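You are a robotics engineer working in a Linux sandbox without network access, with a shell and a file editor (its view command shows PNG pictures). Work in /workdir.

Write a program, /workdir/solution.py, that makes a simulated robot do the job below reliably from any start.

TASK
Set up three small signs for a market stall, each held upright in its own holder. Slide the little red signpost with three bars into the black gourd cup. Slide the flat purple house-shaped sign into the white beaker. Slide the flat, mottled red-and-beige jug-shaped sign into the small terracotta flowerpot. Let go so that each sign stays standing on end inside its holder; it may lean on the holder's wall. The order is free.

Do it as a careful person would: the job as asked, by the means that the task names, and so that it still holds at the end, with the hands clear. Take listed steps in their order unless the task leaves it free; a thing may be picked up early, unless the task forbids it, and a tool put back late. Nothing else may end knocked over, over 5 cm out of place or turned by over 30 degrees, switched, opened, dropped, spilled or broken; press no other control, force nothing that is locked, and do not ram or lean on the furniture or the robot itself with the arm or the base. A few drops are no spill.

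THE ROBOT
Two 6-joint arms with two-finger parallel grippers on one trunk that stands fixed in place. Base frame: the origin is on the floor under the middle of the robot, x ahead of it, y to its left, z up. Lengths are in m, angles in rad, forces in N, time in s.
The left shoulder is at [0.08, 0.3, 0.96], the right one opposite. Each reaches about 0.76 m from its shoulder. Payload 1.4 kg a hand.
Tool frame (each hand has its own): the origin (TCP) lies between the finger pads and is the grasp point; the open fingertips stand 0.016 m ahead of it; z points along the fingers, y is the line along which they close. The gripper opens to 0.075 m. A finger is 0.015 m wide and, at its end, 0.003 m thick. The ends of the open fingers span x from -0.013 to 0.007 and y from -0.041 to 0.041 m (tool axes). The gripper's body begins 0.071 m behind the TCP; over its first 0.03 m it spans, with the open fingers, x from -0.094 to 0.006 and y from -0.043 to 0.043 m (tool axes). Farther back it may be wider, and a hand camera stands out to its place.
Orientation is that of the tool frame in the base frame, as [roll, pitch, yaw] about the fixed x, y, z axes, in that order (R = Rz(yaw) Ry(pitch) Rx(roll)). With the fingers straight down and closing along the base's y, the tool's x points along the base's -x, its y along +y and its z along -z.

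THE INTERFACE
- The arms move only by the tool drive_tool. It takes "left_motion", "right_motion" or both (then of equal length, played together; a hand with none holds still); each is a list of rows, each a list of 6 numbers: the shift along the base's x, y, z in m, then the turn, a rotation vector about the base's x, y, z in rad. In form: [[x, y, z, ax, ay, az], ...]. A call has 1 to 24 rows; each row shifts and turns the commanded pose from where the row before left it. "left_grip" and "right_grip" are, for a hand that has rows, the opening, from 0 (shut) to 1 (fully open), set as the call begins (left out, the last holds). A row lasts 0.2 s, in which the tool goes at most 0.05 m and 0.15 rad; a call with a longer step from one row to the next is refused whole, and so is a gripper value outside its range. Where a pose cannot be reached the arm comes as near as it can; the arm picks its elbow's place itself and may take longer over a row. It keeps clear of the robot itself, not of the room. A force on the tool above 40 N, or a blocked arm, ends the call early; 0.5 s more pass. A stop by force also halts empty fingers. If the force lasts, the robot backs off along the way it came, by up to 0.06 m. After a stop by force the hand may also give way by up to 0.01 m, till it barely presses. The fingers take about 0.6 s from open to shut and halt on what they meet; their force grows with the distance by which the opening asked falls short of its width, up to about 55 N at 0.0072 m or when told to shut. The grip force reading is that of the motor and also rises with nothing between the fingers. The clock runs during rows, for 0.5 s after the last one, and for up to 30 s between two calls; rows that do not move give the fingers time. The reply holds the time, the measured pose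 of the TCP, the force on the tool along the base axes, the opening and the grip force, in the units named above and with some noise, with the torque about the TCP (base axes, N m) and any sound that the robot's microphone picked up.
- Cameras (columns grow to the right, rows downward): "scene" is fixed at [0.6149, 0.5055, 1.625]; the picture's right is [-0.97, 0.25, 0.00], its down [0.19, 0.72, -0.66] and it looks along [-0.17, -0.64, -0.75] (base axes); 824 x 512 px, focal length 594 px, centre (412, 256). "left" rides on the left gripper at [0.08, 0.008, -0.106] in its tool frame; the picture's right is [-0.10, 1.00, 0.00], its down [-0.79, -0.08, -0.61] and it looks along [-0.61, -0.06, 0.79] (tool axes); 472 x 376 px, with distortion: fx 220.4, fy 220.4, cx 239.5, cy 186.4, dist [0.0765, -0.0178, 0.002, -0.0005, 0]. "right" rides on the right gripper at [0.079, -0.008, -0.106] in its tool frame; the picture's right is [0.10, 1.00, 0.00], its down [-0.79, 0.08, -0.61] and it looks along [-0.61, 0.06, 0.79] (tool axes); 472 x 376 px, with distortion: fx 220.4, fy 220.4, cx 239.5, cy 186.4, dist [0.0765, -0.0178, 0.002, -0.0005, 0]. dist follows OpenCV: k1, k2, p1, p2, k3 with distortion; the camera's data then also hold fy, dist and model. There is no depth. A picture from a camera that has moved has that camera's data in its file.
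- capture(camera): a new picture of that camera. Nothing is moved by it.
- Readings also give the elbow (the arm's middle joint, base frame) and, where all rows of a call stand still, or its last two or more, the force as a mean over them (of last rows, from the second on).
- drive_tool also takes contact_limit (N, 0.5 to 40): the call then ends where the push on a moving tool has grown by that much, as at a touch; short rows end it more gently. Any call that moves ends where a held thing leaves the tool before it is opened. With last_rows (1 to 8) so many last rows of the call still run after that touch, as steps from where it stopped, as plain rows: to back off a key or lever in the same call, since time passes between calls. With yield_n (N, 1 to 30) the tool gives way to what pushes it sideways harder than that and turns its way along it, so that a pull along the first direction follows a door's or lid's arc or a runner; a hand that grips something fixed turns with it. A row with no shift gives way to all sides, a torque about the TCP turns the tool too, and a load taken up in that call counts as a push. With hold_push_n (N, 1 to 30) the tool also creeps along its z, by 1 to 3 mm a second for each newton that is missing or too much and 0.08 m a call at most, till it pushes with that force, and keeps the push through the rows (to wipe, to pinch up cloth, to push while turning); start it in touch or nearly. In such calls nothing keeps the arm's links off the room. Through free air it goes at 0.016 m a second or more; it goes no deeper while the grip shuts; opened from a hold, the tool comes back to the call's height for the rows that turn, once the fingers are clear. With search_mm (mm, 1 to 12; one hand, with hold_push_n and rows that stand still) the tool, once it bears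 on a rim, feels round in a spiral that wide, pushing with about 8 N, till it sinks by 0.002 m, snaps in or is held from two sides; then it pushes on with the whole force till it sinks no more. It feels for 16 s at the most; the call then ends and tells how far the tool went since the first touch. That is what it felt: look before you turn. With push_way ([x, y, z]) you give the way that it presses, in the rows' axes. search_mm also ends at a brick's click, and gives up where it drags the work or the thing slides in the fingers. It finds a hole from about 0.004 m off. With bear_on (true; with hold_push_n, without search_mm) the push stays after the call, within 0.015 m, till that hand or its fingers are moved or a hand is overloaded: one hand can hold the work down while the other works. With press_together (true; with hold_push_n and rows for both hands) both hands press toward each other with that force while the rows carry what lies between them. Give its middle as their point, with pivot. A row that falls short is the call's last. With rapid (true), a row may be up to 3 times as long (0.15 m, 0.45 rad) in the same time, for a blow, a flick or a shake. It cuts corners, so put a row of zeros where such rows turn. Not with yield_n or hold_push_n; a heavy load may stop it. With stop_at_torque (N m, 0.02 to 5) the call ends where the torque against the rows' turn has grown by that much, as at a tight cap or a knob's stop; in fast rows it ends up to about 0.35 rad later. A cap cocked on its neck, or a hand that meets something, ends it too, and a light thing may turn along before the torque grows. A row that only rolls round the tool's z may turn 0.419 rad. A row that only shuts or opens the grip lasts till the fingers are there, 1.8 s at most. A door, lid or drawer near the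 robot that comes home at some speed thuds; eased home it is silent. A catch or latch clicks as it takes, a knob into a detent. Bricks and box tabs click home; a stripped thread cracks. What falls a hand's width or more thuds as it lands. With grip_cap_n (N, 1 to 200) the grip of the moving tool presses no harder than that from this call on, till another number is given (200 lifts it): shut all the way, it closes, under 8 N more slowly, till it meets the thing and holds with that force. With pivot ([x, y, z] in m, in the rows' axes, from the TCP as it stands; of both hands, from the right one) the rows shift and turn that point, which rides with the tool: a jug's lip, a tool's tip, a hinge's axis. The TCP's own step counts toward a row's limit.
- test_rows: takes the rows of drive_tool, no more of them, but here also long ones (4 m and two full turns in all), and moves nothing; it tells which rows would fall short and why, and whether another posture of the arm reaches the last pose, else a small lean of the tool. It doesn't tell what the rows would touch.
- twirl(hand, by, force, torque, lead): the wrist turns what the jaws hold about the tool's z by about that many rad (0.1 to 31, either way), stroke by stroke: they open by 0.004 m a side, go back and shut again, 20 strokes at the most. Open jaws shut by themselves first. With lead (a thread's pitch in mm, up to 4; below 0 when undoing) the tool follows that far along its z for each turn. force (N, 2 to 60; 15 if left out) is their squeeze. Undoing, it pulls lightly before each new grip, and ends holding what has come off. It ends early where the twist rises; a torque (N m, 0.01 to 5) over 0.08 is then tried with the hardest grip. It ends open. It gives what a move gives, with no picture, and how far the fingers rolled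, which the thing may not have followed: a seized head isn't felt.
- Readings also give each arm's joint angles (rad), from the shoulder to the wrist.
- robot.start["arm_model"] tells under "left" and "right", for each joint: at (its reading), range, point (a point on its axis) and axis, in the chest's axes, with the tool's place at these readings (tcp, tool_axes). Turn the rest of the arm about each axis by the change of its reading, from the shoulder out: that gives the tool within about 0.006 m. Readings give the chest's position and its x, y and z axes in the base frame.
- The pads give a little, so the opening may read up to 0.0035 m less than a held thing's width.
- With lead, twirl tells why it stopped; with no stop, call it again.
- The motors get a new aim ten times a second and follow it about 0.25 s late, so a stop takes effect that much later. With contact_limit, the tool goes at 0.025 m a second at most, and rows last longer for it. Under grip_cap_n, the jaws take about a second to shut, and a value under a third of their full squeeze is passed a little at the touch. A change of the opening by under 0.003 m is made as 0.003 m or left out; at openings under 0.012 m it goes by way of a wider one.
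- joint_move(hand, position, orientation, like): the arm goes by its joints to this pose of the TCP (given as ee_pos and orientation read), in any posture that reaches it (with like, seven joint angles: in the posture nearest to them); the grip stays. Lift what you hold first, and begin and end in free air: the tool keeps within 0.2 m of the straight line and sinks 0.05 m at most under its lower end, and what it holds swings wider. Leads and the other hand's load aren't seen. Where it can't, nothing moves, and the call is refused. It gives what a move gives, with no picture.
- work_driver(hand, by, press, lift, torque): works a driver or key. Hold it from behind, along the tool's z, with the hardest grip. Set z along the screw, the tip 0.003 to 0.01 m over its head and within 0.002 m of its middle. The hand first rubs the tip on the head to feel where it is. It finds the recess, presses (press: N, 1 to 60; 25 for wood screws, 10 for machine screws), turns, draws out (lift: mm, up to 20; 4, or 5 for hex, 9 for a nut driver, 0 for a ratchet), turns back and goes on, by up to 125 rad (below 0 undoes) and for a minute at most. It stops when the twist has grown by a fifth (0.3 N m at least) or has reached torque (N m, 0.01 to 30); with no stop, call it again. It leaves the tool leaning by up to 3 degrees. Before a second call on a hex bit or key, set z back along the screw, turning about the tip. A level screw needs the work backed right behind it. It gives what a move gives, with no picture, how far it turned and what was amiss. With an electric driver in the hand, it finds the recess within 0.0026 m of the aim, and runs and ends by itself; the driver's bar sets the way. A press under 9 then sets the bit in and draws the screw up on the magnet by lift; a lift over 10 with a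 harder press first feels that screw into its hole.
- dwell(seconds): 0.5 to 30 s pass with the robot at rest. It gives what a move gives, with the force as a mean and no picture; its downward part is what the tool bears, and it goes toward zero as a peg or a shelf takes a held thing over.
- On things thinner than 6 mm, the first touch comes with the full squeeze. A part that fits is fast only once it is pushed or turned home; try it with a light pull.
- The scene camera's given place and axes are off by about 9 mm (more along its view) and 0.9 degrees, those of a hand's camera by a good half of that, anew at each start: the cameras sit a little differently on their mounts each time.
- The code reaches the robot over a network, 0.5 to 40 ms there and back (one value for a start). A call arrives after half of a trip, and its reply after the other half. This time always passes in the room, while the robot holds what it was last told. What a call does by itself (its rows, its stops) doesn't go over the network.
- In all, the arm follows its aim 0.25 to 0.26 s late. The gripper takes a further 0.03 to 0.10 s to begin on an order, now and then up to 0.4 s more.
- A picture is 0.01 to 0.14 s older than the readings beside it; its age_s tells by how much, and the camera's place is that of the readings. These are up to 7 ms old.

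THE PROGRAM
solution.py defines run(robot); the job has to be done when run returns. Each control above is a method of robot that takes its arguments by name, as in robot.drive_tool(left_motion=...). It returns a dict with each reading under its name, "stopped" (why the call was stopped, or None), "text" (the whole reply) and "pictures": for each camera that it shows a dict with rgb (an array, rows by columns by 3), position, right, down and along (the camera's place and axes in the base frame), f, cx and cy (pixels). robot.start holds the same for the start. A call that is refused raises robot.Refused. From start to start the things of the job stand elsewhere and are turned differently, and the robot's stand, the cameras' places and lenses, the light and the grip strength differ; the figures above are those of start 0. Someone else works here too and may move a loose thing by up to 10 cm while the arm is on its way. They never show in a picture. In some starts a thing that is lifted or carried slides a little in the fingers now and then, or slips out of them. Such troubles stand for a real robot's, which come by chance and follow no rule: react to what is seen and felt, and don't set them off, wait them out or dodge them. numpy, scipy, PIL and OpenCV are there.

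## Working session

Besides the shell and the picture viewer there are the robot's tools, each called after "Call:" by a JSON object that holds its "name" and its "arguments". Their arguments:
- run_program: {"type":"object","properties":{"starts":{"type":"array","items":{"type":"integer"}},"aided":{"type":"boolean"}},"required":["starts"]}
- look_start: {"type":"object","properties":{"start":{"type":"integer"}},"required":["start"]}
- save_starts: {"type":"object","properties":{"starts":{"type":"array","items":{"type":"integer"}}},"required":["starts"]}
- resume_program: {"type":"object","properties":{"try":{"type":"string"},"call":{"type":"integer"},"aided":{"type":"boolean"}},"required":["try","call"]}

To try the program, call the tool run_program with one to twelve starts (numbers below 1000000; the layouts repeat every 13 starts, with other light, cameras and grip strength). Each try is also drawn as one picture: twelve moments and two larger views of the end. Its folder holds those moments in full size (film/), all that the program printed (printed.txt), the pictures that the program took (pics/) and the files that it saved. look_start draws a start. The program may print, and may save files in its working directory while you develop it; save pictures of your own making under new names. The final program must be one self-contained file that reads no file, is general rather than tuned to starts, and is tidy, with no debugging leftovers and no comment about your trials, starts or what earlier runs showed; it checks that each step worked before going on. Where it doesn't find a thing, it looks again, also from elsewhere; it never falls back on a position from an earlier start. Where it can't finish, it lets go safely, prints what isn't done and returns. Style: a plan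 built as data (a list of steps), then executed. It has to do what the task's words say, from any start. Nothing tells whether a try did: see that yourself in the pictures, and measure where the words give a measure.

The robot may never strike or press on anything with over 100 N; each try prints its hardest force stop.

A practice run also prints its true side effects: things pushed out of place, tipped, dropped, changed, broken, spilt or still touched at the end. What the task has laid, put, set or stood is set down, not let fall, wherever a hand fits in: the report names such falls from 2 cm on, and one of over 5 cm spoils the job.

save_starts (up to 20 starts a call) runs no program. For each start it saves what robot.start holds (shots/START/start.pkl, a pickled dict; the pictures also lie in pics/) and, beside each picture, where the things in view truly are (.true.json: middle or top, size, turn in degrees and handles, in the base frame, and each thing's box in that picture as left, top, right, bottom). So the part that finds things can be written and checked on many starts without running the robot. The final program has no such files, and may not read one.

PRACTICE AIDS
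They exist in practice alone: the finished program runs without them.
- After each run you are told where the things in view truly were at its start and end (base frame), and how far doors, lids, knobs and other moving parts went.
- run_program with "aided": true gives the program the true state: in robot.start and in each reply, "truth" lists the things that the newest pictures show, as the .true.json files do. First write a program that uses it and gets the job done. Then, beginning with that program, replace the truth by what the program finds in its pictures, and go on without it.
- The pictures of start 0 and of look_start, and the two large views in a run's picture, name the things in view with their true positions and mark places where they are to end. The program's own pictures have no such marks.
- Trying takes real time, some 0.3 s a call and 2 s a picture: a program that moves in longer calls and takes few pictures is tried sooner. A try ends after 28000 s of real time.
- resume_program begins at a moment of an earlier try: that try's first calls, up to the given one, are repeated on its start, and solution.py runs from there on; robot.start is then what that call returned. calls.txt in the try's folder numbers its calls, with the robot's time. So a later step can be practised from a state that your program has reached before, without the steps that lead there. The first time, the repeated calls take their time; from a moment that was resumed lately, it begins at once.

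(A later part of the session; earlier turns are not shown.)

```bash
cd /workdir; cat src/3_*.py
```

```text
# ---------------------------------------------------------------- pictures

# Edges and paint are the shares of a thing's outline and colour that a fit has found.
Fit = namedtuple("Fit", "frame information pull edges paint stem")
SURE, FAIR = 0.75, 0.58


class View:
    """One picture, with maps of its edges and colours."""
    WAYS = 8

    def __init__(self, picture):
        self.focal = picture["f"]
        self.scale = np.array([picture["f"], picture.get("fy", picture["f"])])
        self.centre = np.array([picture["cx"], picture["cy"]]) - 0.5
        self.distortion = picture.get("dist", np.zeros(5))
        rgb = picture["rgb"].astype(np.float32)
        self.size = np.array(rgb.shape[1::-1])
        tone = cv2.GaussianBlur(16 * np.sqrt(rgb + 8), (0, 0), 0.6)
        mix = np.float32([(0.33, 0.33, 0.33), (1.0, -1.0, 0), (0.58, 0.58, -1.16)])
        self.tone = cv2.transform(tone, mix)
        logs = np.log(cv2.GaussianBlur(rgb, (0, 0), 0.8) + 6)
        self.hues = cv2.transform(logs, np.float32([(1, -1, 0), (0, -1, 1), (1 / 3,) * 3]))
        soft = cv2.GaussianBlur(self.tone, (0, 0), 0.8)
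        gx, gy = cv2.Sobel(soft, -1, 1, 0) / 8, cv2.Sobel(soft, -1, 0, 1) / 8
        xx, xy, yy = (gx * gx).sum(2), (gx * gy).sum(2), (gy * gy).sum(2)
        slopes = [np.sqrt(np.abs(c * c * xx + 2 * c * s * xy + s * s * yy)) for c, s, _ in
                  heading(np.arange(self.WAYS) * np.pi / self.WAYS).astype(np.float32)]
        self.edges = np.array([
            cv2.blur((across - slopes[k - self.WAYS // 2]).clip(0) / (across + 4), (2, 2))
            for k, across in enumerate(slopes)])
        self.paints = {}

    def project(self, points):
        """Pixels of points in the camera's frame; those out of its cone land far outside."""
        depth = points[..., 2]
        x, y = np.moveaxis(points[..., :2] / np.maximum(depth, 0.01)[..., None], -1, 0)
        k1, k2, p1, p2, k3 = self.distortion
        square = np.minimum(x * x + y * y, 2.5)
        bulge = 1 + square * (k1 + square * (k2 + square * k3))
        flat = np.stack([x * bulge + 2 * p1 * x * y + p2 * (square + 2 * x * x),
                         y * bulge + 2 * p2 * x * y + p1 * (square + 2 * y * y)], -1)
        return np.where((depth > 0.01)[..., None], flat * self.scale + self.centre, -1e4)

    def shows(self, pixels, border=4):
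        return ((pixels > border) & (pixels < self.size - border)).all(-1)

    def cells(self, pixels):
        cells = (pixels + 0.5).astype(np.int32).clip(0, self.size - 1)
        return cells[..., 1], cells[..., 0]

    def edge_strength(self, pixels, normals):
        ways = np.round(np.arctan2(normals[..., 1], normals[..., 0]) / np.pi * self.WAYS).astype(int)
        return self.edges[(ways % self.WAYS, *self.cells(pixels))]

    def likeness(self, paint):
        """For each pixel, from 0 to 1: has it this colour rather than the table's?"""
        if id(paint) not in self.paints:
            own, wood = (np.exp(-0.5 * (((self.hues - c.mean) / c.spread) ** 2).sum(2))
                         for c in (paint, WOOD))
            self.paints[id(paint)] = own / (own + wood * (paint is not WOOD) + 0.03)
        return self.paints[id(paint)]

    def linearise(self, frame, points):
        """Pixels of a thing's points, and their change with a nudge of the thing."""
        pixels = self.project(apply(frame, points))
        slopes = [(self.project(apply(frame @ nudge(step), points)) - pixels) / 1e-5
                  for step in np.eye(6) * 1e-5]
        return pixels, np.stack(slopes, -1)

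    def nearest_edges(self, pixels, normals, blur):
        """Offset along each normal to the edge there, and a weight for its contrast."""
        steps = np.arange(-2 * blur - 2, 2 * blur + 2.1, 0.5)
        lines = pixels[:, None] + steps[:, None] * normals[:, None]
        sideways = (normals[:, ::-1] * (1, -1))[:, None]
        tones = sum(cv2.remap(self.tone, (lines + k * sideways).astype(np.float32), None,
                              cv2.INTER_CUBIC, borderMode=cv2.BORDER_REPLICATE) for k in (-1, 0, 1))
        slope = np.linalg.norm(tones[:, 2:] - tones[:, :-2], axis=2) / 3
        before, here, after = slope[:, :-2], slope[:, 1:-1], slope[:, 2:]
        merit = ((here >= before) & (here > after)) * np.minimum(here, 25) * np.exp(
            -0.5 * (steps[2:-2] / blur) ** 2)
        best = np.arange(len(pixels)), merit.argmax(1)
        a, b, c = before[best], here[best], after[best]
        offsets = steps[2:-2][best[1]] + (0.25 * (a - c) / np.minimum(a - 2 * b + c, -1e-6)).clip(-1, 1)
        return offsets, (merit[best] > 0) * ((b - 2) / 6).clip(0, 1)


def visible_outline(view, thing, frame, blockers):
    """The part of a thing's outline that the view shows, and its share of the whole."""
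    back = inverse(frame)
    whole = thing.outline(back[:3, 3], view.focal)
    points = np.vstack([whole.points, whole.skin])
    local = apply(frame, points)
    seen = view.shows(view.project(local))
    if isinstance(thing, Sign):
        for solid in thing.solids:
            seen &= ~solid.hides(points, back[:3, 3], -0.3 * MM)
    own = view.shows(view.project(local), -1e3) if not seen.any() else seen.copy()
    for solid, place, mouth in blockers:
        inside, eye = apply(inverse(place), local), inverse(place)[:3, 3]
        hidden = solid.hides(inside, eye, 1.5 * MM)
        if mouth is not None:
            at_rim = inside + (eye - inside) * ((mouth[1] - inside[:, 2]) / (eye - inside)[:, 2])[:, None]
            within = np.hypot(inside[:, 0], inside[:, 1]) < mouth[0]
            hidden &= ~(within & (np.hypot(at_rim[:, 0], at_rim[:, 1]) < mouth[0] - 3 * MM))
            hidden &= inside[:, 2] < mouth[1]
        seen &= ~hidden
    count = len(whole.points)
    rim, skin = seen[:count], seen[count:]
    share = rim.sum() / max(own[:count].sum(), 0.5 * count)
    return Outline(whole.points[rim], whole.tangents[rim], whole.weights[rim], whole.skin[skin]), share


def image_normals(view, frame, points, tangents):
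    along = view.project(apply(frame, points + 1e-4 * tangents)) - view.project(apply(frame, points))
    return unit(along)[..., ::-1] * (1, -1)


def coarse_match(view, thing, frame, doubt, shape):
    """Scans the poses that the doubt allows for the best match of edges and colour."""
    rim = Outline(*(part[::max(1, len(part) // 70)] for part in shape))
    count = len(rim.points)
    pixels, slopes = view.linearise(frame, np.vstack([rim.points, rim.skin]))
    normals = image_normals(view, frame, rim.points, rim.tangents)
    root = np.linalg.cholesky(doubt)
    moves = slopes @ root
    slide = moves.mean(0)
    _, sizes, modes = np.linalg.svd((moves - slide).reshape(-1, 6), full_matrices=False)
    rungs = (sizes[:3] / np.sqrt(len(pixels)) * 1.2).round().clip(0, (7, 3, 1)).astype(int)
    spread = slide @ slide.T + 0.5 * np.eye(2)
    span = np.minimum(3.5 * np.sqrt(np.diag(spread)), 60)
    stride = max(1.0, np.sqrt(span.prod() / 350))
    slides = box(*(np.arange(-(s // stride), s // stride + 1) * stride for s in span), [0])[:, :2]
    rarity = (slides @ inverse(spread) * slides).sum(1)
    slides, rarity = slides[rarity < 14], rarity[rarity < 14]
    best_score, best_move = -np.inf, None
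    for amounts in box(*(np.linspace(-2.4, 2.4, 2 * r + 1) if r else [0] for r in rungs)):
        bent = (moves - slide) @ (amounts @ modes[:3])
        tried = pixels + bent + slides[:, None]
        scores = view.edge_strength(tried[:, :count], normals) @ rim.weights / rim.weights.sum()
        if len(rim.skin):
            scores += 0.4 * view.likeness(thing.paint)[view.cells(tried[:, count:])].mean(1)
        scores -= 0.005 * (rarity + amounts @ amounts)
        if scores.max() > best_score:
            best_score, best_move = scores.max(), bent + slides[scores.argmax()]
    moves = moves.reshape(-1, 6)
    return root @ np.linalg.solve(moves.T @ moves + 2 * np.eye(6), moves.T @ best_move.ravel())


def fit_outline(view, thing, expected, doubt, blockers, least_share=0.3):
    """Fits a thing's pose in the camera's frame. Gives None if too little of it is in sight."""
    shape, share = visible_outline(view, thing, expected, blockers)
    if share < least_share or len(shape.points) < 20:
        return None
    step, prior = coarse_match(view, thing, expected, doubt, shape), inverse(doubt)
    for index, blur in enumerate((2.5, 2.0, 2.0, 1.5, 1.5, 1.0, 1.0, 1.0)):
        frame = expected @ nudge(step)
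        if index in (0, 3):
            shape, _ = visible_outline(view, thing, frame, blockers)
            if len(shape.points) < 15:
                return None
        pixels, slopes = view.linearise(frame, shape.points)
        normals = image_normals(view, frame, shape.points, shape.tangents)
        slopes = np.einsum("na,nak->nk", normals, slopes)
        offsets, contrast = view.nearest_edges(pixels, normals, blur)
        slack = thing.model_error * view.focal / np.linalg.norm(frame[:3, 3])
        noise = np.hypot(0.4, slack)
        weights = shape.weights * contrast / (1 + (offsets / np.hypot(0.6 * blur, slack)) ** 2)
        weights *= min(0.3, 25 / shape.weights.sum()) / noise ** 2
        information = slopes.T @ (weights[:, None] * slopes)
        step += np.linalg.solve(information + prior, slopes.T @ (weights * offsets) - prior @ step)
    frame = expected @ nudge(step)
    found = (np.abs(offsets) < 0.6 + noise) * contrast
    paint = 1.0
    if len(shape.skin):
        paint = view.likeness(thing.paint)[view.cells(view.project(apply(frame, shape.skin)))].mean()
    stem = 0.0
    if thing.twin is not None:
        stem = (found - 0.35) @ (shape.weights * (shape.points[:, 1] < thing.board_edge))
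    return Fit(frame, information, prior @ step, np.average(found, weights=shape.weights), paint, stem)


def table_candidates(view, camera, thing, area, count=5):
    """The likeliest poses of a thing on the table, at a rough look."""
    to_camera = inverse(camera)

    def share(paint, points):
        pixels = view.project(apply(to_camera, points))
        return (view.likeness(paint)[view.cells(pixels)] * view.shows(pixels, 0)).mean(-1)

    lying = isinstance(thing, Sign)
    spots = box(*(np.arange(low, high, 0.004) for low, high in zip(*area)), [thing.level])[:, None]
    core = box((-0.01, 0, 0.01), (-0.01, 0, 0.01), [0 if lying else thing.height / 2])
    ring = heading(np.arange(24) * np.pi / 12)
    spots = spots[share(thing.paint, spots + core) > 0.2]
    spots = spots[share(WOOD, spots + 0.065 * ring) > 0.2]
    if not len(spots):
        return []
    if lying:
        spots = spots[np.argsort(-share(thing.paint, spots + core))[:1500]]
        yaws = np.arange(36) * 10 * DEG
        scores = np.transpose([share(thing.paint, spots + thing.inner[::2] @ turn(Z * yaw).T) - 0.8 * share(
            thing.paint, spots + thing.surround[::2] @ turn(Z * yaw).T) for yaw in yaws])
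    else:
        yaws = np.zeros(1)
        fraction, z, _ = box((-0.8, -0.4, 0, 0.4, 0.8), np.arange(10, 75, 10) * MM, [0]).T
        across = unit(np.cross(spots - camera[:3, 3], Z))
        wall = spots + across * (fraction * thing.girth(z))[:, None] + Z * z[:, None]
        rim = spots + ring * (thing.radius + thing.mouth) / 2 + Z * thing.height
        edges = view.edge_strength(view.project(apply(to_camera, rim)),
                                   image_normals(view, to_camera, rim, np.cross(Z, ring)))
        scores = (edges.mean(1) + 0.5 * share(thing.paint, wall)
                  + 0.3 * share(WOOD, spots + 0.06 * ring) - 0.4)[:, None]
    found = []
    while len(found) < count and scores.max() > 0.15:
        spot, yaw = np.unravel_index(scores.argmax(), scores.shape)
        found.append(pose(turn(Z * yaws[yaw]), spots[spot, 0]))
        near = np.linalg.norm(spots[:, 0] - spots[spot, 0], axis=1) < 0.02
        scores[np.ix_(near, np.cos(yaws - yaws[yaw]) > 0.8)] = 0
    return found


# ---------------------------------------------------------------- what is known

def camera_pose(picture):
    axes = np.c_[picture["right"], picture["down"], picture["along"]]
    return pose(Rotation.from_matrix(axes).as_matrix(), picture["position"])


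def read_pose(reply, hand):
    return pose(Rotation.from_euler("xyz", reply[hand + "_orientation"]).as_matrix(),
                reply[hand + "_ee_pos"])


def spread(shifts, turns):
    """A covariance of nudges from standard deviations in mm and degrees."""
    return np.diag(np.r_[np.ones(3) * shifts * MM, np.ones(3) * turns * DEG] ** 2)


def picture_doubt(view, frame):
    """What no single picture can settle about a pose, since edges are found with some bias."""
    distance = np.linalg.norm(frame[:3, 3])
    pixel, sight = distance / view.focal, frame[:3, 3] @ frame[:3, :3] / distance
    share = 0.7 * pixel / 0.06
    doubt = spread(0.2 * pixel / MM, 1.5 * share / DEG)
    doubt[:3, :3] += np.outer(sight, sight) * (share * distance) ** 2
    return doubt


class World:
    """A Kalman filter over the things' poses and the errors of arms and cameras.

    A joint's true angle differs from its reading by an offset, by a give under load,
    by terms that go with the angle and by a rest that changes as the joint moves.
    """
    JOINT_DOUBT = np.outer((1.5, 1.0, 0.8, 0.8, 0.25), np.ones(6)).ravel() * DEG

    def __init__(self, start):
        self.arms = {hand: Arm(start, hand) for hand in HANDS}
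        self.mounts = {name: camera_pose(picture) for name, picture in start["pictures"].items()}
        blocks = {"scene": spread((5.5, 5.5, 10), 0.8)}
        for hand in HANDS:
            self.mounts[hand] = inverse(read_pose(start, hand)) @ self.mounts[hand]
            blocks[hand] = spread((3, 3, 5.5), 0.5)
            blocks[hand, "joints"] = np.diag(self.JOINT_DOUBT ** 2)
        blocks.update({thing: np.zeros((6, 6)) for thing in THINGS})
        ends = np.cumsum([len(block) for block in blocks.values()])
        self.slots = {key: slice(end - len(blocks[key]), end) for key, end in zip(blocks, ends)}
        self.state, self.doubt = np.zeros(ends[-1]), np.zeros((ends[-1], ends[-1]))
        for key, block in blocks.items():
            self.loosen(key, block)
        self.anchors, self.carrier = {}, {}
        self.joints, self.openings = {}, {}
        self.casts = {name: np.zeros((1, 3)) for name in self.mounts}
        self.read(start)

    def read(self, reply):
        for hand, arm in self.arms.items():
            joints = arm.solve(read_pose(reply, hand))[0][0]
            moved = np.abs(joints - self.joints.get(hand, joints))
            kept = np.exp(-(moved + 0.15 * moved.max()) / 0.5)
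            rest = np.arange(len(self.state))[self.slots[hand, "joints"]][-6:]
            self.state[rest] *= kept
            self.doubt[rest] *= kept[:, None]
            self.doubt[:, rest] *= kept
            self.doubt[rest, rest] += (1 - kept ** 2) * self.JOINT_DOUBT[-6:] ** 2
            self.joints[hand], self.openings[hand] = joints, reply[hand + "_gripper_width"]

    def loosen(self, key, doubt):
        self.doubt[self.slots[key], self.slots[key]] += doubt

    def put(self, thing, frame, doubt, carrier=None):
        """Starts a thing's estimate afresh, in the room or in a hand's frame."""
        slot = self.slots[thing]
        self.state[slot], self.doubt[slot], self.doubt[:, slot] = 0, 0, 0
        self.loosen(thing, doubt)
        self.anchors[thing], self.carrier[thing] = frame, carrier

    def grasp(self, sign, hand, pinched):
        """Moves a sign's estimate into the frame of the hand that has just pinched it.

        The pads centre the sign and lay its pinched axis along their line of closing.
        """
        local = inverse(self.tool(hand)) @ self.place(sign)
        axis = local[:3, :3] @ pinched
        local = pose(turn(np.cross(axis, Y) * np.sign(axis[1]))) @ local
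        if pinched.any():
            local[1, 3] = 0
        self.put(sign, local, np.zeros((6, 6)), hand)
        self.loosen(sign, self.play(sign, 2, 2, firm=0.4 if pinched.any() else 1))

    def play(self, thing, shifts, turns, firm=0.1):
        """The doubt from a thing's sliding (mm) and turning (degrees) on the table or in a grip."""
        if not self.carrier[thing]:
            return spread(shifts * (X + Y), turns * Z * isinstance(thing, Sign))
        local = self.local(thing)
        slopes = np.transpose([step_of(inverse(local) @ nudge(step) @ local) / 1e-5
                               for step in np.eye(6) * 1e-5])
        return slopes @ spread(shifts * (X + firm * Y + Z), turns * (firm * (X + Z) + Y)) @ slopes.T

    def unsettle(self, *things):
        for thing in things:
            self.loosen(thing, self.play(thing, 1.2, 1.5))

    def forget(self, thing):
        self.anchors.pop(thing, None)
        self.carrier.pop(thing, None)

    def joint_errors(self, hand, joints):
        arm = self.arms[hand]
        away = joints - arm.at
        terms = np.array([np.ones(6), arm.loads(joints) - arm.loads(arm.at), np.sin(away),
                          1 - np.cos(away), np.ones(6)])
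        return (terms * self.state[self.slots[hand, "joints"]].reshape(-1, 6)).sum(0)

    def true_joints(self, hand):
        return self.joints[hand] + self.joint_errors(hand, self.joints[hand])

    def tool(self, hand):
        return self.arms[hand].tool(self.true_joints(hand))

    def camera(self, name):
        mount = self.mounts[name] @ nudge(self.state[self.slots[name]])
        return self.tool(name) @ mount if name in HANDS else mount

    def local(self, thing):
        return self.anchors[thing] @ nudge(self.state[self.slots[thing]])

    def place(self, thing):
        hand = self.carrier[thing]
        return self.tool(hand) @ self.local(thing) if hand else self.local(thing)

    def held_by(self, hand):
        return next((thing for thing, carrier in self.carrier.items() if carrier == hand), None)

    def arm_body(self, hand):
        return self.arms[hand].body(self.true_joints(hand), self.openings[hand])

    def view(self, name, picture):
        """Prepares a picture, with the camera's colour cast, as the table shows it, taken out."""
        view = View(picture)
        spots = box(np.arange(0.44, 0.66, 0.015), np.arange(-0.35, 0.35, 0.015), [TABLE])
        pixels = view.project(apply(inverse(self.camera(name)), spots))
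        casts = view.hues[view.cells(pixels[view.shows(pixels)])] - WOOD.mean
        self.casts[name] = np.vstack([self.casts[name], casts[(np.abs(casts) < 3 * WOOD.spread).all(1)]])
        view.hues -= np.median(self.casts[name], axis=0) * (1, 1, 0.5)
        return view

    def blockers(self, name, thing):
        """What may hide a thing from a camera, posed in that camera's frame."""
        back = inverse(self.camera(name))
        parts = [(solid, back @ frame, None) for hand in HANDS for solid, frame in self.arm_body(hand)
                 if hand != name or solid not in PALM[2:]]
        for other in self.anchors:
            if other is not thing:
                mouth = (other.mouth, other.height) if isinstance(other, Holder) else None
                parts += [(solid, back @ self.place(other), mouth) for solid in other.solids]
        return parts

    def expect(self, name, thing):
        """A thing's pose in a camera's frame, and how each entry of the state nudges it."""
        own, keys = thing is OPEN_FINGERS, {name}
        if not own:
            keys |= {thing} | {(hand, "joints") for hand in HANDS
                               if (hand == name) != (hand == self.carrier[thing])}

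        def relation():
            return inverse(self.camera(name)) @ (self.tool(name) if own else self.place(thing))

        frame, slopes = relation(), np.zeros((6, len(self.state)))
        back = inverse(frame)
        for key in keys:
            for index in range(self.slots[key].start, self.slots[key].stop):
                self.state[index] += 1e-5
                slopes[:, index] = step_of(back @ relation()) / 1e-5
                self.state[index] -= 1e-5
        return frame, slopes

    def match(self, name, view, thing, play=0.0, variant=np.eye(4), least_share=0.3):
        expected, slopes = self.expect(name, thing)
        doubt = slopes @ self.doubt @ slopes.T + picture_doubt(view, expected) + play
        blockers = [] if thing is OPEN_FINGERS else self.blockers(name, thing)
        return fit_outline(view, thing, expected @ variant, doubt, blockers, least_share)

    def absorb(self, name, view, thing, fit):
        change = np.zeros(len(self.state))
        for _ in range(2):
            expected, slopes = self.expect(name, thing)
            doubt = slopes @ self.doubt @ slopes.T + picture_doubt(view, expected)
            gain = self.doubt @ slopes.T @ inverse(np.eye(6) + fit.information @ doubt)
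            surprise = slopes @ change - step_of(inverse(fit.frame) @ expected)
            self.state -= change
            change = gain @ (fit.information @ surprise + fit.pull)
            self.state += change
        self.doubt -= gain @ fit.information @ slopes @ self.doubt
        self.doubt = (self.doubt + self.doubt.T) / 2

    def track(self, name, view, thing, least=FAIR):
        """True if the thing shows where it is expected, False if not, None if it is hidden."""
        fit = self.match(name, view, thing)
        if fit is None:
            return None
        if fit.edges < least or fit.paint < 0.25:
            return False
        if thing.twin is not None and not self.carrier[thing]:
            twin = self.match(name, view, thing, self.play(thing, 2, 2), thing.twin)
            if twin and twin.edges > SURE and twin.stem > max(fit.stem, 0) + 4:
                self.settle(thing, self.place(thing) @ thing.twin)
                fit = twin
        self.absorb(name, view, thing, fit)
        return True

    def settle(self, thing, frame):
        """Starts afresh with a thing that rests on the table, roughly in this pose."""
        level = pose(turn(Z * np.arctan2(frame[1, 0], frame[0, 0])), (*frame[:2, 3], thing.level))
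        self.put(thing, level, spread((60, 60, 0.2), (0.2, 0.2, 30 * isinstance(thing, Sign) + 0.1)))

    def search(self, name, view, thing, area, least=0.7):
        """Looks for a thing on the table, between two corners."""
        lying = isinstance(thing, Sign)
        frames = table_candidates(view, self.camera(name), thing, area)
        if thing.twin is not None:
            frames += [frame @ thing.twin for frame in frames]
        blockers, back = self.blockers(name, thing), inverse(self.camera(name))
        others = [self.place(other) for other in self.anchors
                  if other is not thing and not self.carrier[other]]
        rough, found = spread((6, 6, 4), (1, 1, 8 * lying + 0.1)), []
        for frame in frames:
            if all(np.linalg.norm((other - frame)[:2, 3]) > 0.04 for other in others):
                fit = fit_outline(view, thing, back @ frame, rough, blockers, least_share=0.5)
                if fit and fit.edges > least and fit.paint > 0.3 + 0.2 * lying:
                    found.append((fit.edges * fit.paint + 0.02 * fit.stem, frame, fit))
        if found:
            _, frame, fit = max(found, key=lambda entry: entry[0])
            self.settle(thing, frame)
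            self.absorb(name, view, thing, fit)
        return bool(found)

    def refind(self, name, view, thing):
        """Looks whether a thing that fits poorly has been moved, or has slid in the fingers."""
        fit = self.match(name, view, thing)
        least = max(SURE, fit.edges + 0.12 if fit else 0)
        if not self.carrier[thing]:
            return self.search(name, view, thing, self.place(thing)[:2, 3] + [[-0.13], [0.13]], least)
        play = self.play(thing, 6, 10)
        fit = self.match(name, view, thing, play, least_share=0.55)
        if not fit or fit.edges < least or abs(unit(inverse(fit.frame)[:3, 3])[2]) < 0.35:
            return False
        self.loosen(thing, play)
        self.absorb(name, view, thing, fit)
        return True

    def shows_standing(self, name, view, sign, yaws):
        """Whether a picture shows a sign on end in its holder, turned by one of these angles."""
        holder, back = JOBS[sign], inverse(self.camera(name))
        foot, blockers = apply(self.place(holder), Z * holder.seat), self.blockers(name, sign)
        fits = (fit_outline(view, sign, back @ sign.upright(foot, yaw, lean * DEG), spread(4, 6),
                            blockers, least_share=0.1)
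                for yaw in yaws for lean in (0, -12, 12, -24, 24))
        return any(fit and fit.edges > SURE and fit.paint > 0.2 for fit in fits)
```

```bash
cd /workdir; cat src/4_*.py
```

```text
# ---------------------------------------------------------------- the plan

# A hold is the tool's pose in the sign's frame, with the width that the pads pinch.
Hold = namedtuple("Hold", "frame width")
Pick = namedtuple("Pick", "sign hand hold")
Drag = namedtuple("Drag", "sign hand hold way")
Pass = namedtuple("Pass", "sign hand hold meeting")
Insert = namedtuple("Insert", "sign hand yaw")
Lay = namedtuple("Lay", "sign hand")
Route = namedtuple("Route", "cost steps hand hold")
Option = namedtuple("Option", "cost choice")

PASS_COST = 2.0
STANDOFF = 45 * MM
HEADROOM = 18 * MM
PAD_RIM = np.vstack([between(a, b, MM) for a, b in itertools.pairwise(
    np.array([(6, 0, -7), (6, 0, 16), (-3, 0, 16), (-19, 0, 2)]) * MM)])
PAD_MIDDLE = 9 * MM * Z
FINGERTIP = np.array([6, 0, 16]) * MM
RAKE, RAKE_GAP = 28 * MM, 5 * MM
SIGHT = unit(np.array([-0.23, 0, 1]))


def loose(width):
    """The opening with which the fingers come to a sign and leave it."""
    return min(max(width + 15 * MM, 24 * MM), FULL_OPENING)


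def back(distance):
    return shift(-Z * distance)


def edge_holds(sign):
    """Holds on a lying sign with the fingertips on the table, grouped by place and side."""
    for (spot, width), side in itertools.product(sign.edge_holds, (-1, 1)):
        group = []
        for tilt in np.arange(-40, 41, 8) * DEG:
            rotation = turn(X * tilt) @ np.c_[side * Y, side * X, -Z]
            _, along, height = (PAD_RIM @ rotation.T).T
            middle = along[height < height.min() + 4 * MM].mean()
            group.append(Hold(pose(rotation, spot - (0, middle, height.min() + 2.5 * MM)), width))
        yield group


def rakes(sign, behind):
    """Holds in which the half-open fingers stand on the table on that side of a lying sign."""
    middle, across = sign.inner.mean(0) - Z * THICKNESS / 2, np.cross(Z, behind)
    rim = np.vstack([points for points, _ in sign.edges]) - middle
    for offset, slant, tilt in box((0, -12, 12), range(-45, 46, 15), (10, 25, 35, 40, 45)) * (MM, DEG, DEG):
        rotation = (turn(Z * (np.arctan2(behind[1], behind[0]) + slant)) @ turn(-Y * tilt)
                    @ np.c_[-X, Y, -Z])
        prongs = box([0], (-RAKE / 2, RAKE / 2), [-THICKNESS / np.cos(tilt)]) @ rotation.T
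        ahead = rim[:, None] - prongs - offset * across
        depth = (ahead @ behind)[np.abs(ahead @ across) < 8 * MM].max(initial=0)
        tip = middle + offset * across + (depth + RAKE_GAP) * behind
        yield Option(40 * abs(offset) + slant ** 2, Hold(pose(rotation, tip - rotation @ FINGERTIP), RAKE))


def face_holds(spot, angle):
    """The hold whose fingers point at this angle in the sign's plane, and its mirror image."""
    frame = pose(np.c_[np.cross(-Z, heading(angle)), -Z, heading(angle)], spot) @ shift(-PAD_MIDDLE)
    return [Hold(mirror @ frame, THICKNESS) for mirror in (np.eye(4), pose(turn(Y * np.pi)))]


def mutual_gap(one, other):
    return min(clearance(cloud(one), other), clearance(cloud(other), one))


def hidden_share(points, eye, body):
    hidden = np.zeros(len(points), bool)
    for solid, frame in body:
        hidden |= solid.hides(apply(inverse(frame), points), apply(inverse(frame), eye))
    return hidden.mean()


def shortfall(value, wanted):
    return np.maximum(0, 1 - value / wanted) ** 2


def cheapest(options):
    return sorted((each for each in options if each.cost < np.inf), key=lambda each: each.cost)


def remembered(function):
    """Keeps a function's results, telling its arguments apart by identity."""
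    results = {}

    def recall(*arguments):
        key = tuple(map(id, arguments))
        if key not in results:
            results[key] = function(*arguments)
        return results[key]

    return recall


class Planner:
    """Finds holds, meeting places, viewpoints and free paths.

    The hands keep to the strip of table on which signs and holders stand, and high
    above the wares behind and beside it.
    """

    def __init__(self, world):
        self.world = world
        self.random = np.random.default_rng(0)
        self.failed = []
        signs = [world.place(sign)[:3, 3] for sign in JOBS if sign in world.anchors]
        self.row = np.median(signs, axis=0) if signs else np.array([0.45, 0, TABLE])
        near = self.row[0]
        self.area = self.row[:2] + [(-0.1, -0.45), (0.22, 0.45)]
        self.room = placed(np.eye(4), [Convex(corners, 1.0) for corners in (
            box((-0.3, 0.17), (-0.5, 0.5), (0, 0.91)),
            box((-0.06, 0.06), (-0.06, 0.06), (0, 2)),
            box((near + 0.17, 2), (-1, 1), (0, TABLE + 0.05)),
            box((near + 0.31, 2), (-1, 1), (0, 2)),
            box((near + 0.12, 2), (0.48, 1), (0, 1.2)),
            box((near + 0.15, 2), (-0.36, -1), (0, TABLE + 0.08)),
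            box((0.3, 2), (0.62, 1), (0, 1.1)),
            box((0.3, 2), (-0.6, -1), (0, 1.1)))])
        self.parked = {hand: arm.solve(pose(
            turn(Z * -np.sign(arm.points[0, 1]) * 15 * DEG) @ turn(Y * 150 * DEG),
            (0.31, 1.1 * arm.points[0, 1], 1.08)))[0][0] for hand, arm in world.arms.items()}
        count = 8000
        self.meetings = np.tile(np.eye(4), (count, 1, 1))
        self.meetings[:, :3, :3] = Rotation.random(count, random_state=0).as_matrix()
        self.meetings[:, :3, 3] = self.random.uniform(
            (near - 0.045, -0.14, TABLE + 0.09), (near + 0.04, 0.14, TABLE + 0.2), (count, 3))

    # ---- clearance

    def obstacles(self, *without):
        world = self.world
        return self.room + [part for thing in world.anchors for part in placed(world.place(thing), thing.solids)
                            if thing not in without and not world.carrier[thing]]

    def gap(self, hand, joints, opening, obstacles, load=np.zeros((0, 3)), table=0.0):
        """How near an arm and its load (points in the tool frame) come to anything."""
        body = self.world.arms[hand].body(joints, opening)
        points = np.vstack([cloud(body[1:]), apply(body[3][1], load)])
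        own = clearance(cloud(body[3:]), body[:2]) + 0.03
        return min(clearance(points, obstacles), points[:, 2].min() - TABLE + table, own)

    def path(self, hand, goal):
        """Joint waypoints that lead an arm, with what it holds, clear of everything to a goal."""
        world, arm = self.world, self.world.arms[hand]
        start, sign, other = world.true_joints(hand), world.held_by(hand), OTHER[hand]
        load = apply(world.local(sign), sign.points) if sign else np.zeros((0, 3))
        obstacles = self.obstacles() + world.arm_body(other)
        if world.held_by(other):
            obstacles += placed(world.place(world.held_by(other)), world.held_by(other).solids)

        def gap(joints):
            return self.gap(hand, joints, world.openings[hand], obstacles, load)

        ends = [(joints, gap(joints) - 4 * MM) for joints in (start, goal)]

        def free(joints, margin):
            return gap(joints) > min(margin, *(least + 0.03 * np.abs(joints - end).max()
                                               for end, least in ends))

        def stray(joints):
            """How far the load is from the middle of the clear strip of table."""
            return abs(apply(arm.tool(joints), load)[:, 0].mean() - self.row[0] - 0.05) if sign else 0

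        def aside(joints, up, backward=0.0):
            moved, slack = arm.solve(shift(Z * up) @ arm.tool(joints) @ back(backward))
            return moved[0] if slack[0] > 0.05 else joints

        vias = (start + goal) / 2 + self.random.normal(0, 0.45, (400, 6))
        vias = vias[arm.solve(np.array([arm.tool(via) for via in vias]))[1] > 0.1]
        vias = vias[(vias > arm.limits[:, 0]).all(1) & (vias < arm.limits[:, 1]).all(1)]
        vias = sorted(vias, key=lambda via: np.linalg.norm(via - start) + np.linalg.norm(via - goal))
        leavings, comings = ([aside(joints, *way) for way in ((0, 0), (0.05, 0), (0, 0.05), (0.1, 0))]
                             for joints in (start, goal))
        routes = [[], *itertools.product(leavings, comings), *([via] for via in vias[:120])]
        routes += [[leavings[1 + k % 2], via, comings[1 + k // 2 % 2]] for k, via in enumerate(vias[:120])]
        strip = max(0.09, stray(start), stray(goal)) + 0.01
        for (leeway, margin), route in itertools.product(((strip, 0.025), (1, 0.025), (1, 0.013)), routes):
            points = self.random.permutation(np.vstack([
                between(a, b, 0.07) for a, b in itertools.pairwise([start, *route, goal])]))
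            if all(stray(each) < leeway for each in points) and all(free(each, margin) for each in points):
                return [*route, goal]
        raise Trouble(f"no free path for the {hand} arm")

    # ---- viewpoints

    def spots(self, ahead, aside):
        """A spot on the table for each hand, so far beyond the row of signs and from the middle."""
        return [np.array([self.row[0] + ahead, side * aside, TABLE]) for side in (1, -1)]

    def viewpoint(self, hand, target, preference, sights=None, in_the_way=()):
        """Joints from which a hand's camera looks at a target.

        The preference gives a cost for azimuth, elevation and distance of the camera.
        """
        eye = self.world.mounts[hand][:3, 3]
        azimuth, elevation, distance, roll = np.array(list(itertools.product(
            np.arange(-180, 180, 15) * DEG, np.arange(20, 70, 12) * DEG,
            (0.21, 0.25, 0.3, 0.36, 0.44), np.arange(-60, 61, 20) * DEG))).T
        level = np.c_[np.cross(Y, SIGHT), Y, SIGHT].T
        rotations = Rotation.from_euler("ZYZ", np.c_[azimuth + np.pi, elevation + np.pi / 2, roll])
        tools = np.tile(np.eye(4), (len(roll), 1, 1))
        tools[:, :3, :3] = rotations.as_matrix() @ level
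        tools[:, :3, 3] = target - tools[:, :3, :3] @ eye - distance[:, None] * rotations.apply(Z)
        joints, slack = self.world.arms[hand].solve(tools)
        cost = preference(azimuth, elevation, distance) + shortfall(slack, 0.4) + 0.1 * roll ** 2
        obstacles = self.obstacles() + list(in_the_way)
        for index in [index for index in np.argsort(cost) if slack[index] > 0.12][:150]:
            if self.gap(hand, joints[index], FULL_OPENING, obstacles) > 0.03 and (
                    sights is None or hidden_share(sights, apply(tools[index], eye), in_the_way) < 0.35):
                return joints[index]
        raise Trouble(f"no viewpoint for the {hand} hand")

    def watchpoint(self, sign, hand, hold, yaw):
        """Joints from which the free hand sees the sign go into its holder, from the side."""
        holder, arm = JOBS[sign], self.world.arms[hand]
        seated, *_, above = self.descent(sign, yaw)
        tools = np.array([seated, above, seated @ hold.frame @ back(STANDOFF) @ inverse(hold.frame)]) @ hold.frame
        in_the_way = [part for joints in arm.solve(tools)[0] for part in arm.body(joints, loose(hold.width))[1:]]
        approach = np.arctan2(tools[0, 1, 2], tools[0, 0, 2])
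        mouth = self.world.place(holder)[:3, 3] + Z * holder.height
        return self.viewpoint(
            OTHER[hand], mouth + Z * 0.01,
            lambda azimuth, elevation, distance: (
                np.cos(azimuth - approach) ** 2 + 4 * distance + (elevation - 30 * DEG) ** 2),
            mouth + holder.mouth * heading(np.arange(16) * np.pi / 8), in_the_way)

    # ---- single steps, each with a cost that is infinite where it cannot be done

    def distrust(self, kind, sign, hand, hold):
        """What a step costs more because it has gone wrong before."""
        return sum(1.0 for step in self.failed if type(step) is kind and step[:2] == (sign, hand)
                   and (np.abs(base_step(step.hold.frame, hold.frame)) < np.repeat((4 * MM, 3 * DEG), 3)).all())

    def swoop(self, hand, tool):
        """Tool poses on the way to a hold on the table: hovering, just above, and there."""
        inward = unit((self.world.arms[hand].points[0] - tool[:3, 3]) * (1, 1, 0))
        return np.array([shift(offset) @ tool for offset in (0.045 * Z + 0.025 * inward, 0.014 * Z, 0 * Z)])

    def swoop_cost(self, sign, hand, tool, opening):
        joints, slack = self.world.arms[hand].solve(self.swoop(hand, tool))
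        if slack.min() < 0.04:
            return np.inf
        obstacles = self.obstacles(sign)
        low = apply(tool, cloud(placed(np.eye(4), PALM + FINGERS[1][2:])))[:, 2].min() - TABLE
        gap = min(low - 6 * MM, *(self.gap(hand, each, opening, obstacles, table=0.1) for each in joints))
        if gap < 2 * MM:
            return np.inf
        return 2 * shortfall(slack.min(), 0.25) + 3 * shortfall(gap, 0.014) + 0.6 * (1 + tool[2, 2])

    def pick_cost(self, sign, hand, hold, way=np.zeros(3)):
        tool = shift(way) @ self.world.place(sign) @ hold.frame
        return (self.swoop_cost(sign, hand, tool, loose(hold.width))
                + 0.3 * np.abs(hold.frame[1, 3]) / sign.length + self.distrust(Pick, sign, hand, hold))

    def drag_cost(self, sign, hand, hold, way):
        tool, worst = self.world.place(sign) @ hold.frame, 0.0
        for share in (0, 1, 0.5, 0.25, 0.75):
            if worst < np.inf:
                worst = max(worst, self.swoop_cost(sign, hand, shift(share * way) @ tool, hold.width))
        return worst + self.distrust(Drag, sign, hand, hold)

    def drag_ways(self, sign):
        """Free ways over the table for a sign, with a cost that is low where it can be pinched."""
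        place, obstacles = self.world.place(sign), self.obstacles(sign)
        points = apply(place, sign.points)
        least = min(clearance(points, obstacles), 4 * MM) - 1.5 * MM
        holds = [hold for group in edge_holds(sign) for hold in group[::2]]
        for way in box(self.row[0] - place[0, 3] + np.array([-0.025, -0.005, 0.015, 0.04]),
                       np.arange(-0.12, 0.13, 0.02), [0]):
            if np.linalg.norm(way) > 0.02 and all(clearance(points + step, obstacles) > least
                                                  for step in between(0 * way, 1.1 * way, 5 * MM)):
                pick = min(self.pick_cost(sign, hand, hold, way) for hand in HANDS for hold in holds)
                off_row = abs(place[0, 3] + way[0] - self.row[0])
                yield Option(8 * np.linalg.norm(way) + min(pick, 10 + 50 * off_row), way)

    def best_drag(self, sign):
        """A list with the step that best draws a sign to where it can be pinched, if any does."""
        best = Option(np.inf, [])
        for way_cost, way in cheapest(self.drag_ways(sign)):
            behind = -unit(way) @ self.world.place(sign)[:3, :3]
            for (cost, hold), hand in itertools.product(cheapest(rakes(sign, behind)), HANDS):
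                if way_cost + cost + 0.15 < best.cost:
                    cost += way_cost + self.drag_cost(sign, hand, hold, way)
                    best = Option(cost, [Drag(sign, hand, hold, way)]) if cost < best.cost else best
        return best.choice

    def descent(self, sign, yaw):
        """Poses of a sign on its holder's axis: seated, halfway, and clear above the rim."""
        holder = JOBS[sign]
        return np.array([sign.upright(self.world.place(holder)[:3, 3] + Z * height, yaw)
                         for height in np.linspace(holder.seat, holder.height + HEADROOM, 3)])

    def insert_cost(self, sign, hand, hold, yaw):
        holder, opening = JOBS[sign], loose(hold.width)
        tools = self.descent(sign, yaw) @ hold.frame
        joints, slack = self.world.arms[hand].solve(np.array([*tools, tools[0] @ back(STANDOFF)]))
        if slack.min() < 0.05:
            return np.inf
        ring = heading(np.arange(64) * np.pi / 32)
        wall = np.vstack([ring * radius + Z * (holder.height - depth) for radius, depth in (
            (holder.radius, 0), *((holder.mouth - 2 * MM, depth) for depth in np.arange(0, 0.06, 0.006)))])
        rim = clearance(apply(self.world.place(holder), wall), hand_body(tools[0], opening))
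        if rim < 3 * MM:
            return np.inf
        obstacles = self.obstacles(sign, holder)
        gap = min(self.gap(hand, each, opening, obstacles) for each in joints)
        if gap < 8 * MM:
            return np.inf
        return 2 * shortfall(slack.min(), 0.35) + 2 * shortfall(rim, 0.012) + 2 * shortfall(gap, 0.03)

    def best_insert(self, sign, hand, hold):
        """The cheapest way to turn a sign for its holder that the other hand can watch."""
        options = sorted((self.insert_cost(sign, hand, hold, yaw), yaw)
                         for yaw in np.arange(24) * 15 * DEG)
        for cost, yaw in options[:4]:
            if cost < np.inf:
                with suppress(Trouble):
                    self.watchpoint(sign, hand, hold, yaw)
                    return cost, Insert(sign, hand, yaw)
        return np.inf, None

    def pass_cost(self, sign, given, taken):
        """How well two hands fit on one sign, as one comes and the other leaves."""
        giver, taker = (hand_body(hold.frame, hold.width) for hold in (given, taken))
        gap = np.inf
        for distance in (0, STANDOFF / 2, STANDOFF):
            gap = min(gap, mutual_gap(giver, hand_body(taken.frame @ back(distance), loose(taken.width))),
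                      mutual_gap(taker, hand_body(given.frame @ back(distance), loose(given.width))))
            if gap < 5 * MM:
                return np.inf
        eye = apply(taken.frame @ back(STANDOFF), self.world.mounts["left"][:3, 3] * (1, 0, 1))
        return 3 * shortfall(gap, 0.025) + 2 * hidden_share(sign.points, eye, giver) ** 2

    def best_pass(self, sign, hand, given, taken):
        """The best place in which a hand can take a sign from the other one."""
        arms, roles = self.world.arms, ((OTHER[hand], given), (hand, taken))
        meetings = self.meetings
        for role, hold in roles:
            meetings = meetings[arms[role].solve(meetings @ hold.frame)[1] > 0.12]
            if not len(meetings):
                return np.inf, None
        solved = [arms[role].solve(meetings @ hold.frame @ back(distance))
                  for role, hold in roles for distance in (0, STANDOFF)]
        slack = np.min([slack for _, slack in solved], axis=0)
        cost = (3 * shortfall(slack, 0.45) + 4 * (meetings[:, 2, 3] - TABLE)
                + 10 * (self.row[0] + 0.015 - meetings[:, 0, 3]).clip(0))
        obstacles = self.obstacles(sign)
        for index in [index for index in np.argsort(cost) if slack[index] > 0.12][:40]:
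            postures = [(role, joints[index], loose(hold.width))
                        for (role, hold), (joints, _) in zip(np.repeat(np.array(roles, object), 2, 0), solved)]
            if all(self.gap(*posture, obstacles) > 0.022 for posture in postures):
                one, other = (arms[role].body(joints, opening) for role, joints, opening in postures[::2])
                if min(mutual_gap(one[:3], other), mutual_gap(other[:3], one)) > 0.04:
                    return (cost[index] + self.distrust(Pass, sign, hand, taken),
                            Pass(sign, hand, taken, meetings[index]))
        return np.inf, None

    def resting_place(self, sign, hand):
        """The tool's pose that sets a held sign on a free spot, as flat as the hold allows."""
        world, hold = self.world, inverse(self.world.local(sign))
        opening, obstacles = loose(world.openings[hand]), self.obstacles(sign)
        fingers = cloud(hand_body(hold, opening))
        spots = self.row * (X + Z) + box((-0.01, 0.02), np.arange(-0.3, 0.31, 0.04), [0])
        room = np.array([clearance(spot[None], obstacles, 0.09) for spot in spots])
        tools, costs = [], []
        for angles in box(np.arange(0, 360, 30), (0, 15, 30, 45, 60, 120, 135, 150, 165, 180),
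                          np.arange(0, 360, 45)) * DEG:
            rotation = Rotation.from_euler("ZYZ", angles).as_matrix()
            lowest = (sign.points @ rotation[2]).min()
            if (fingers @ rotation[2]).min() > lowest - 2 * MM:
                tools += [pose(rotation, (*spot[:2], TABLE + MM - lowest)) @ hold for spot in spots]
                costs += list(np.sin(angles[1]) + 5 * shortfall(room, 0.09))
        tools = np.reshape(tools, (-1, 4, 4))
        joints, slack = world.arms[hand].solve(tools)
        slack = np.minimum(slack, world.arms[hand].solve(shift(Z * STANDOFF) @ tools)[1])
        for index in [index for index in np.argsort(costs + shortfall(slack, 0.3)) if slack[index] > 0.05]:
            if self.gap(hand, joints[index], opening, obstacles, table=0.1) > 0.01:
                return tools[index]
        raise Trouble(f"no place to lay the {sign.name} down")

    # ---- whole routes

    def hold_on(self, sign):
        return Hold(inverse(self.world.local(sign)), self.world.openings[self.world.carrier[sign]])

    def beginnings(self, sign):
        """Routes of one step, or of none, after which the sign is in a hand."""
        hand = self.world.carrier[sign]
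        if hand:
            return [Route(0, [], hand, self.hold_on(sign))]
        routes = []
        for hand, group in itertools.product(HANDS, edge_holds(sign)):
            group = [Route(self.pick_cost(sign, hand, hold), [Pick(sign, hand, hold)], hand, hold)
                     for hold in group]
            routes += cheapest(group)[:6:2]
        return cheapest(routes)

    def route(self, sign):
        """The steps that bring a sign into its holder, with as few handovers as will do."""
        insertion, fit, handover = (remembered(partial(method, sign)) for method in (
            self.best_insert, self.pass_cost, self.best_pass))
        tops = [hold for spot in sign.top_holds for pitch in (26, 32, 40, 50)
                for hold in face_holds(spot, -pitch * DEG)]
        lows = [hold for spot in sign.low_holds for angle in range(-30, 211, 30)
                for hold in face_holds(spot, angle * DEG)]
        beginnings, best = self.beginnings(sign), Route(np.inf, [], None, None)
        for count, takings in enumerate(([()], itertools.product(tops), itertools.product(lows, tops))):
            chains = []
            for taken, route in itertools.product(takings, beginnings):
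                holds = (route.hold, *taken)
                cost = route.cost + PASS_COST * count
                if cost < best.cost:
                    cost += insertion(OTHER[route.hand] if count % 2 else route.hand, holds[-1])[0]
                for pair in reversed(list(itertools.pairwise(holds))):
                    cost += fit(*pair) if cost < best.cost else 0
                chains.append(route._replace(cost=cost, hold=holds))
            for cost, steps, hand, holds in cheapest(chains):
                for pair in itertools.pairwise(holds):
                    hand = OTHER[hand]
                    extra, step = handover(hand, *pair) if cost + 0.5 < best.cost else (np.inf, None)
                    cost, steps = cost + extra, steps + [step]
                if cost < best.cost:
                    best = Route(cost, steps + [insertion(hand, holds[-1])[1]], hand, None)
        return best
```

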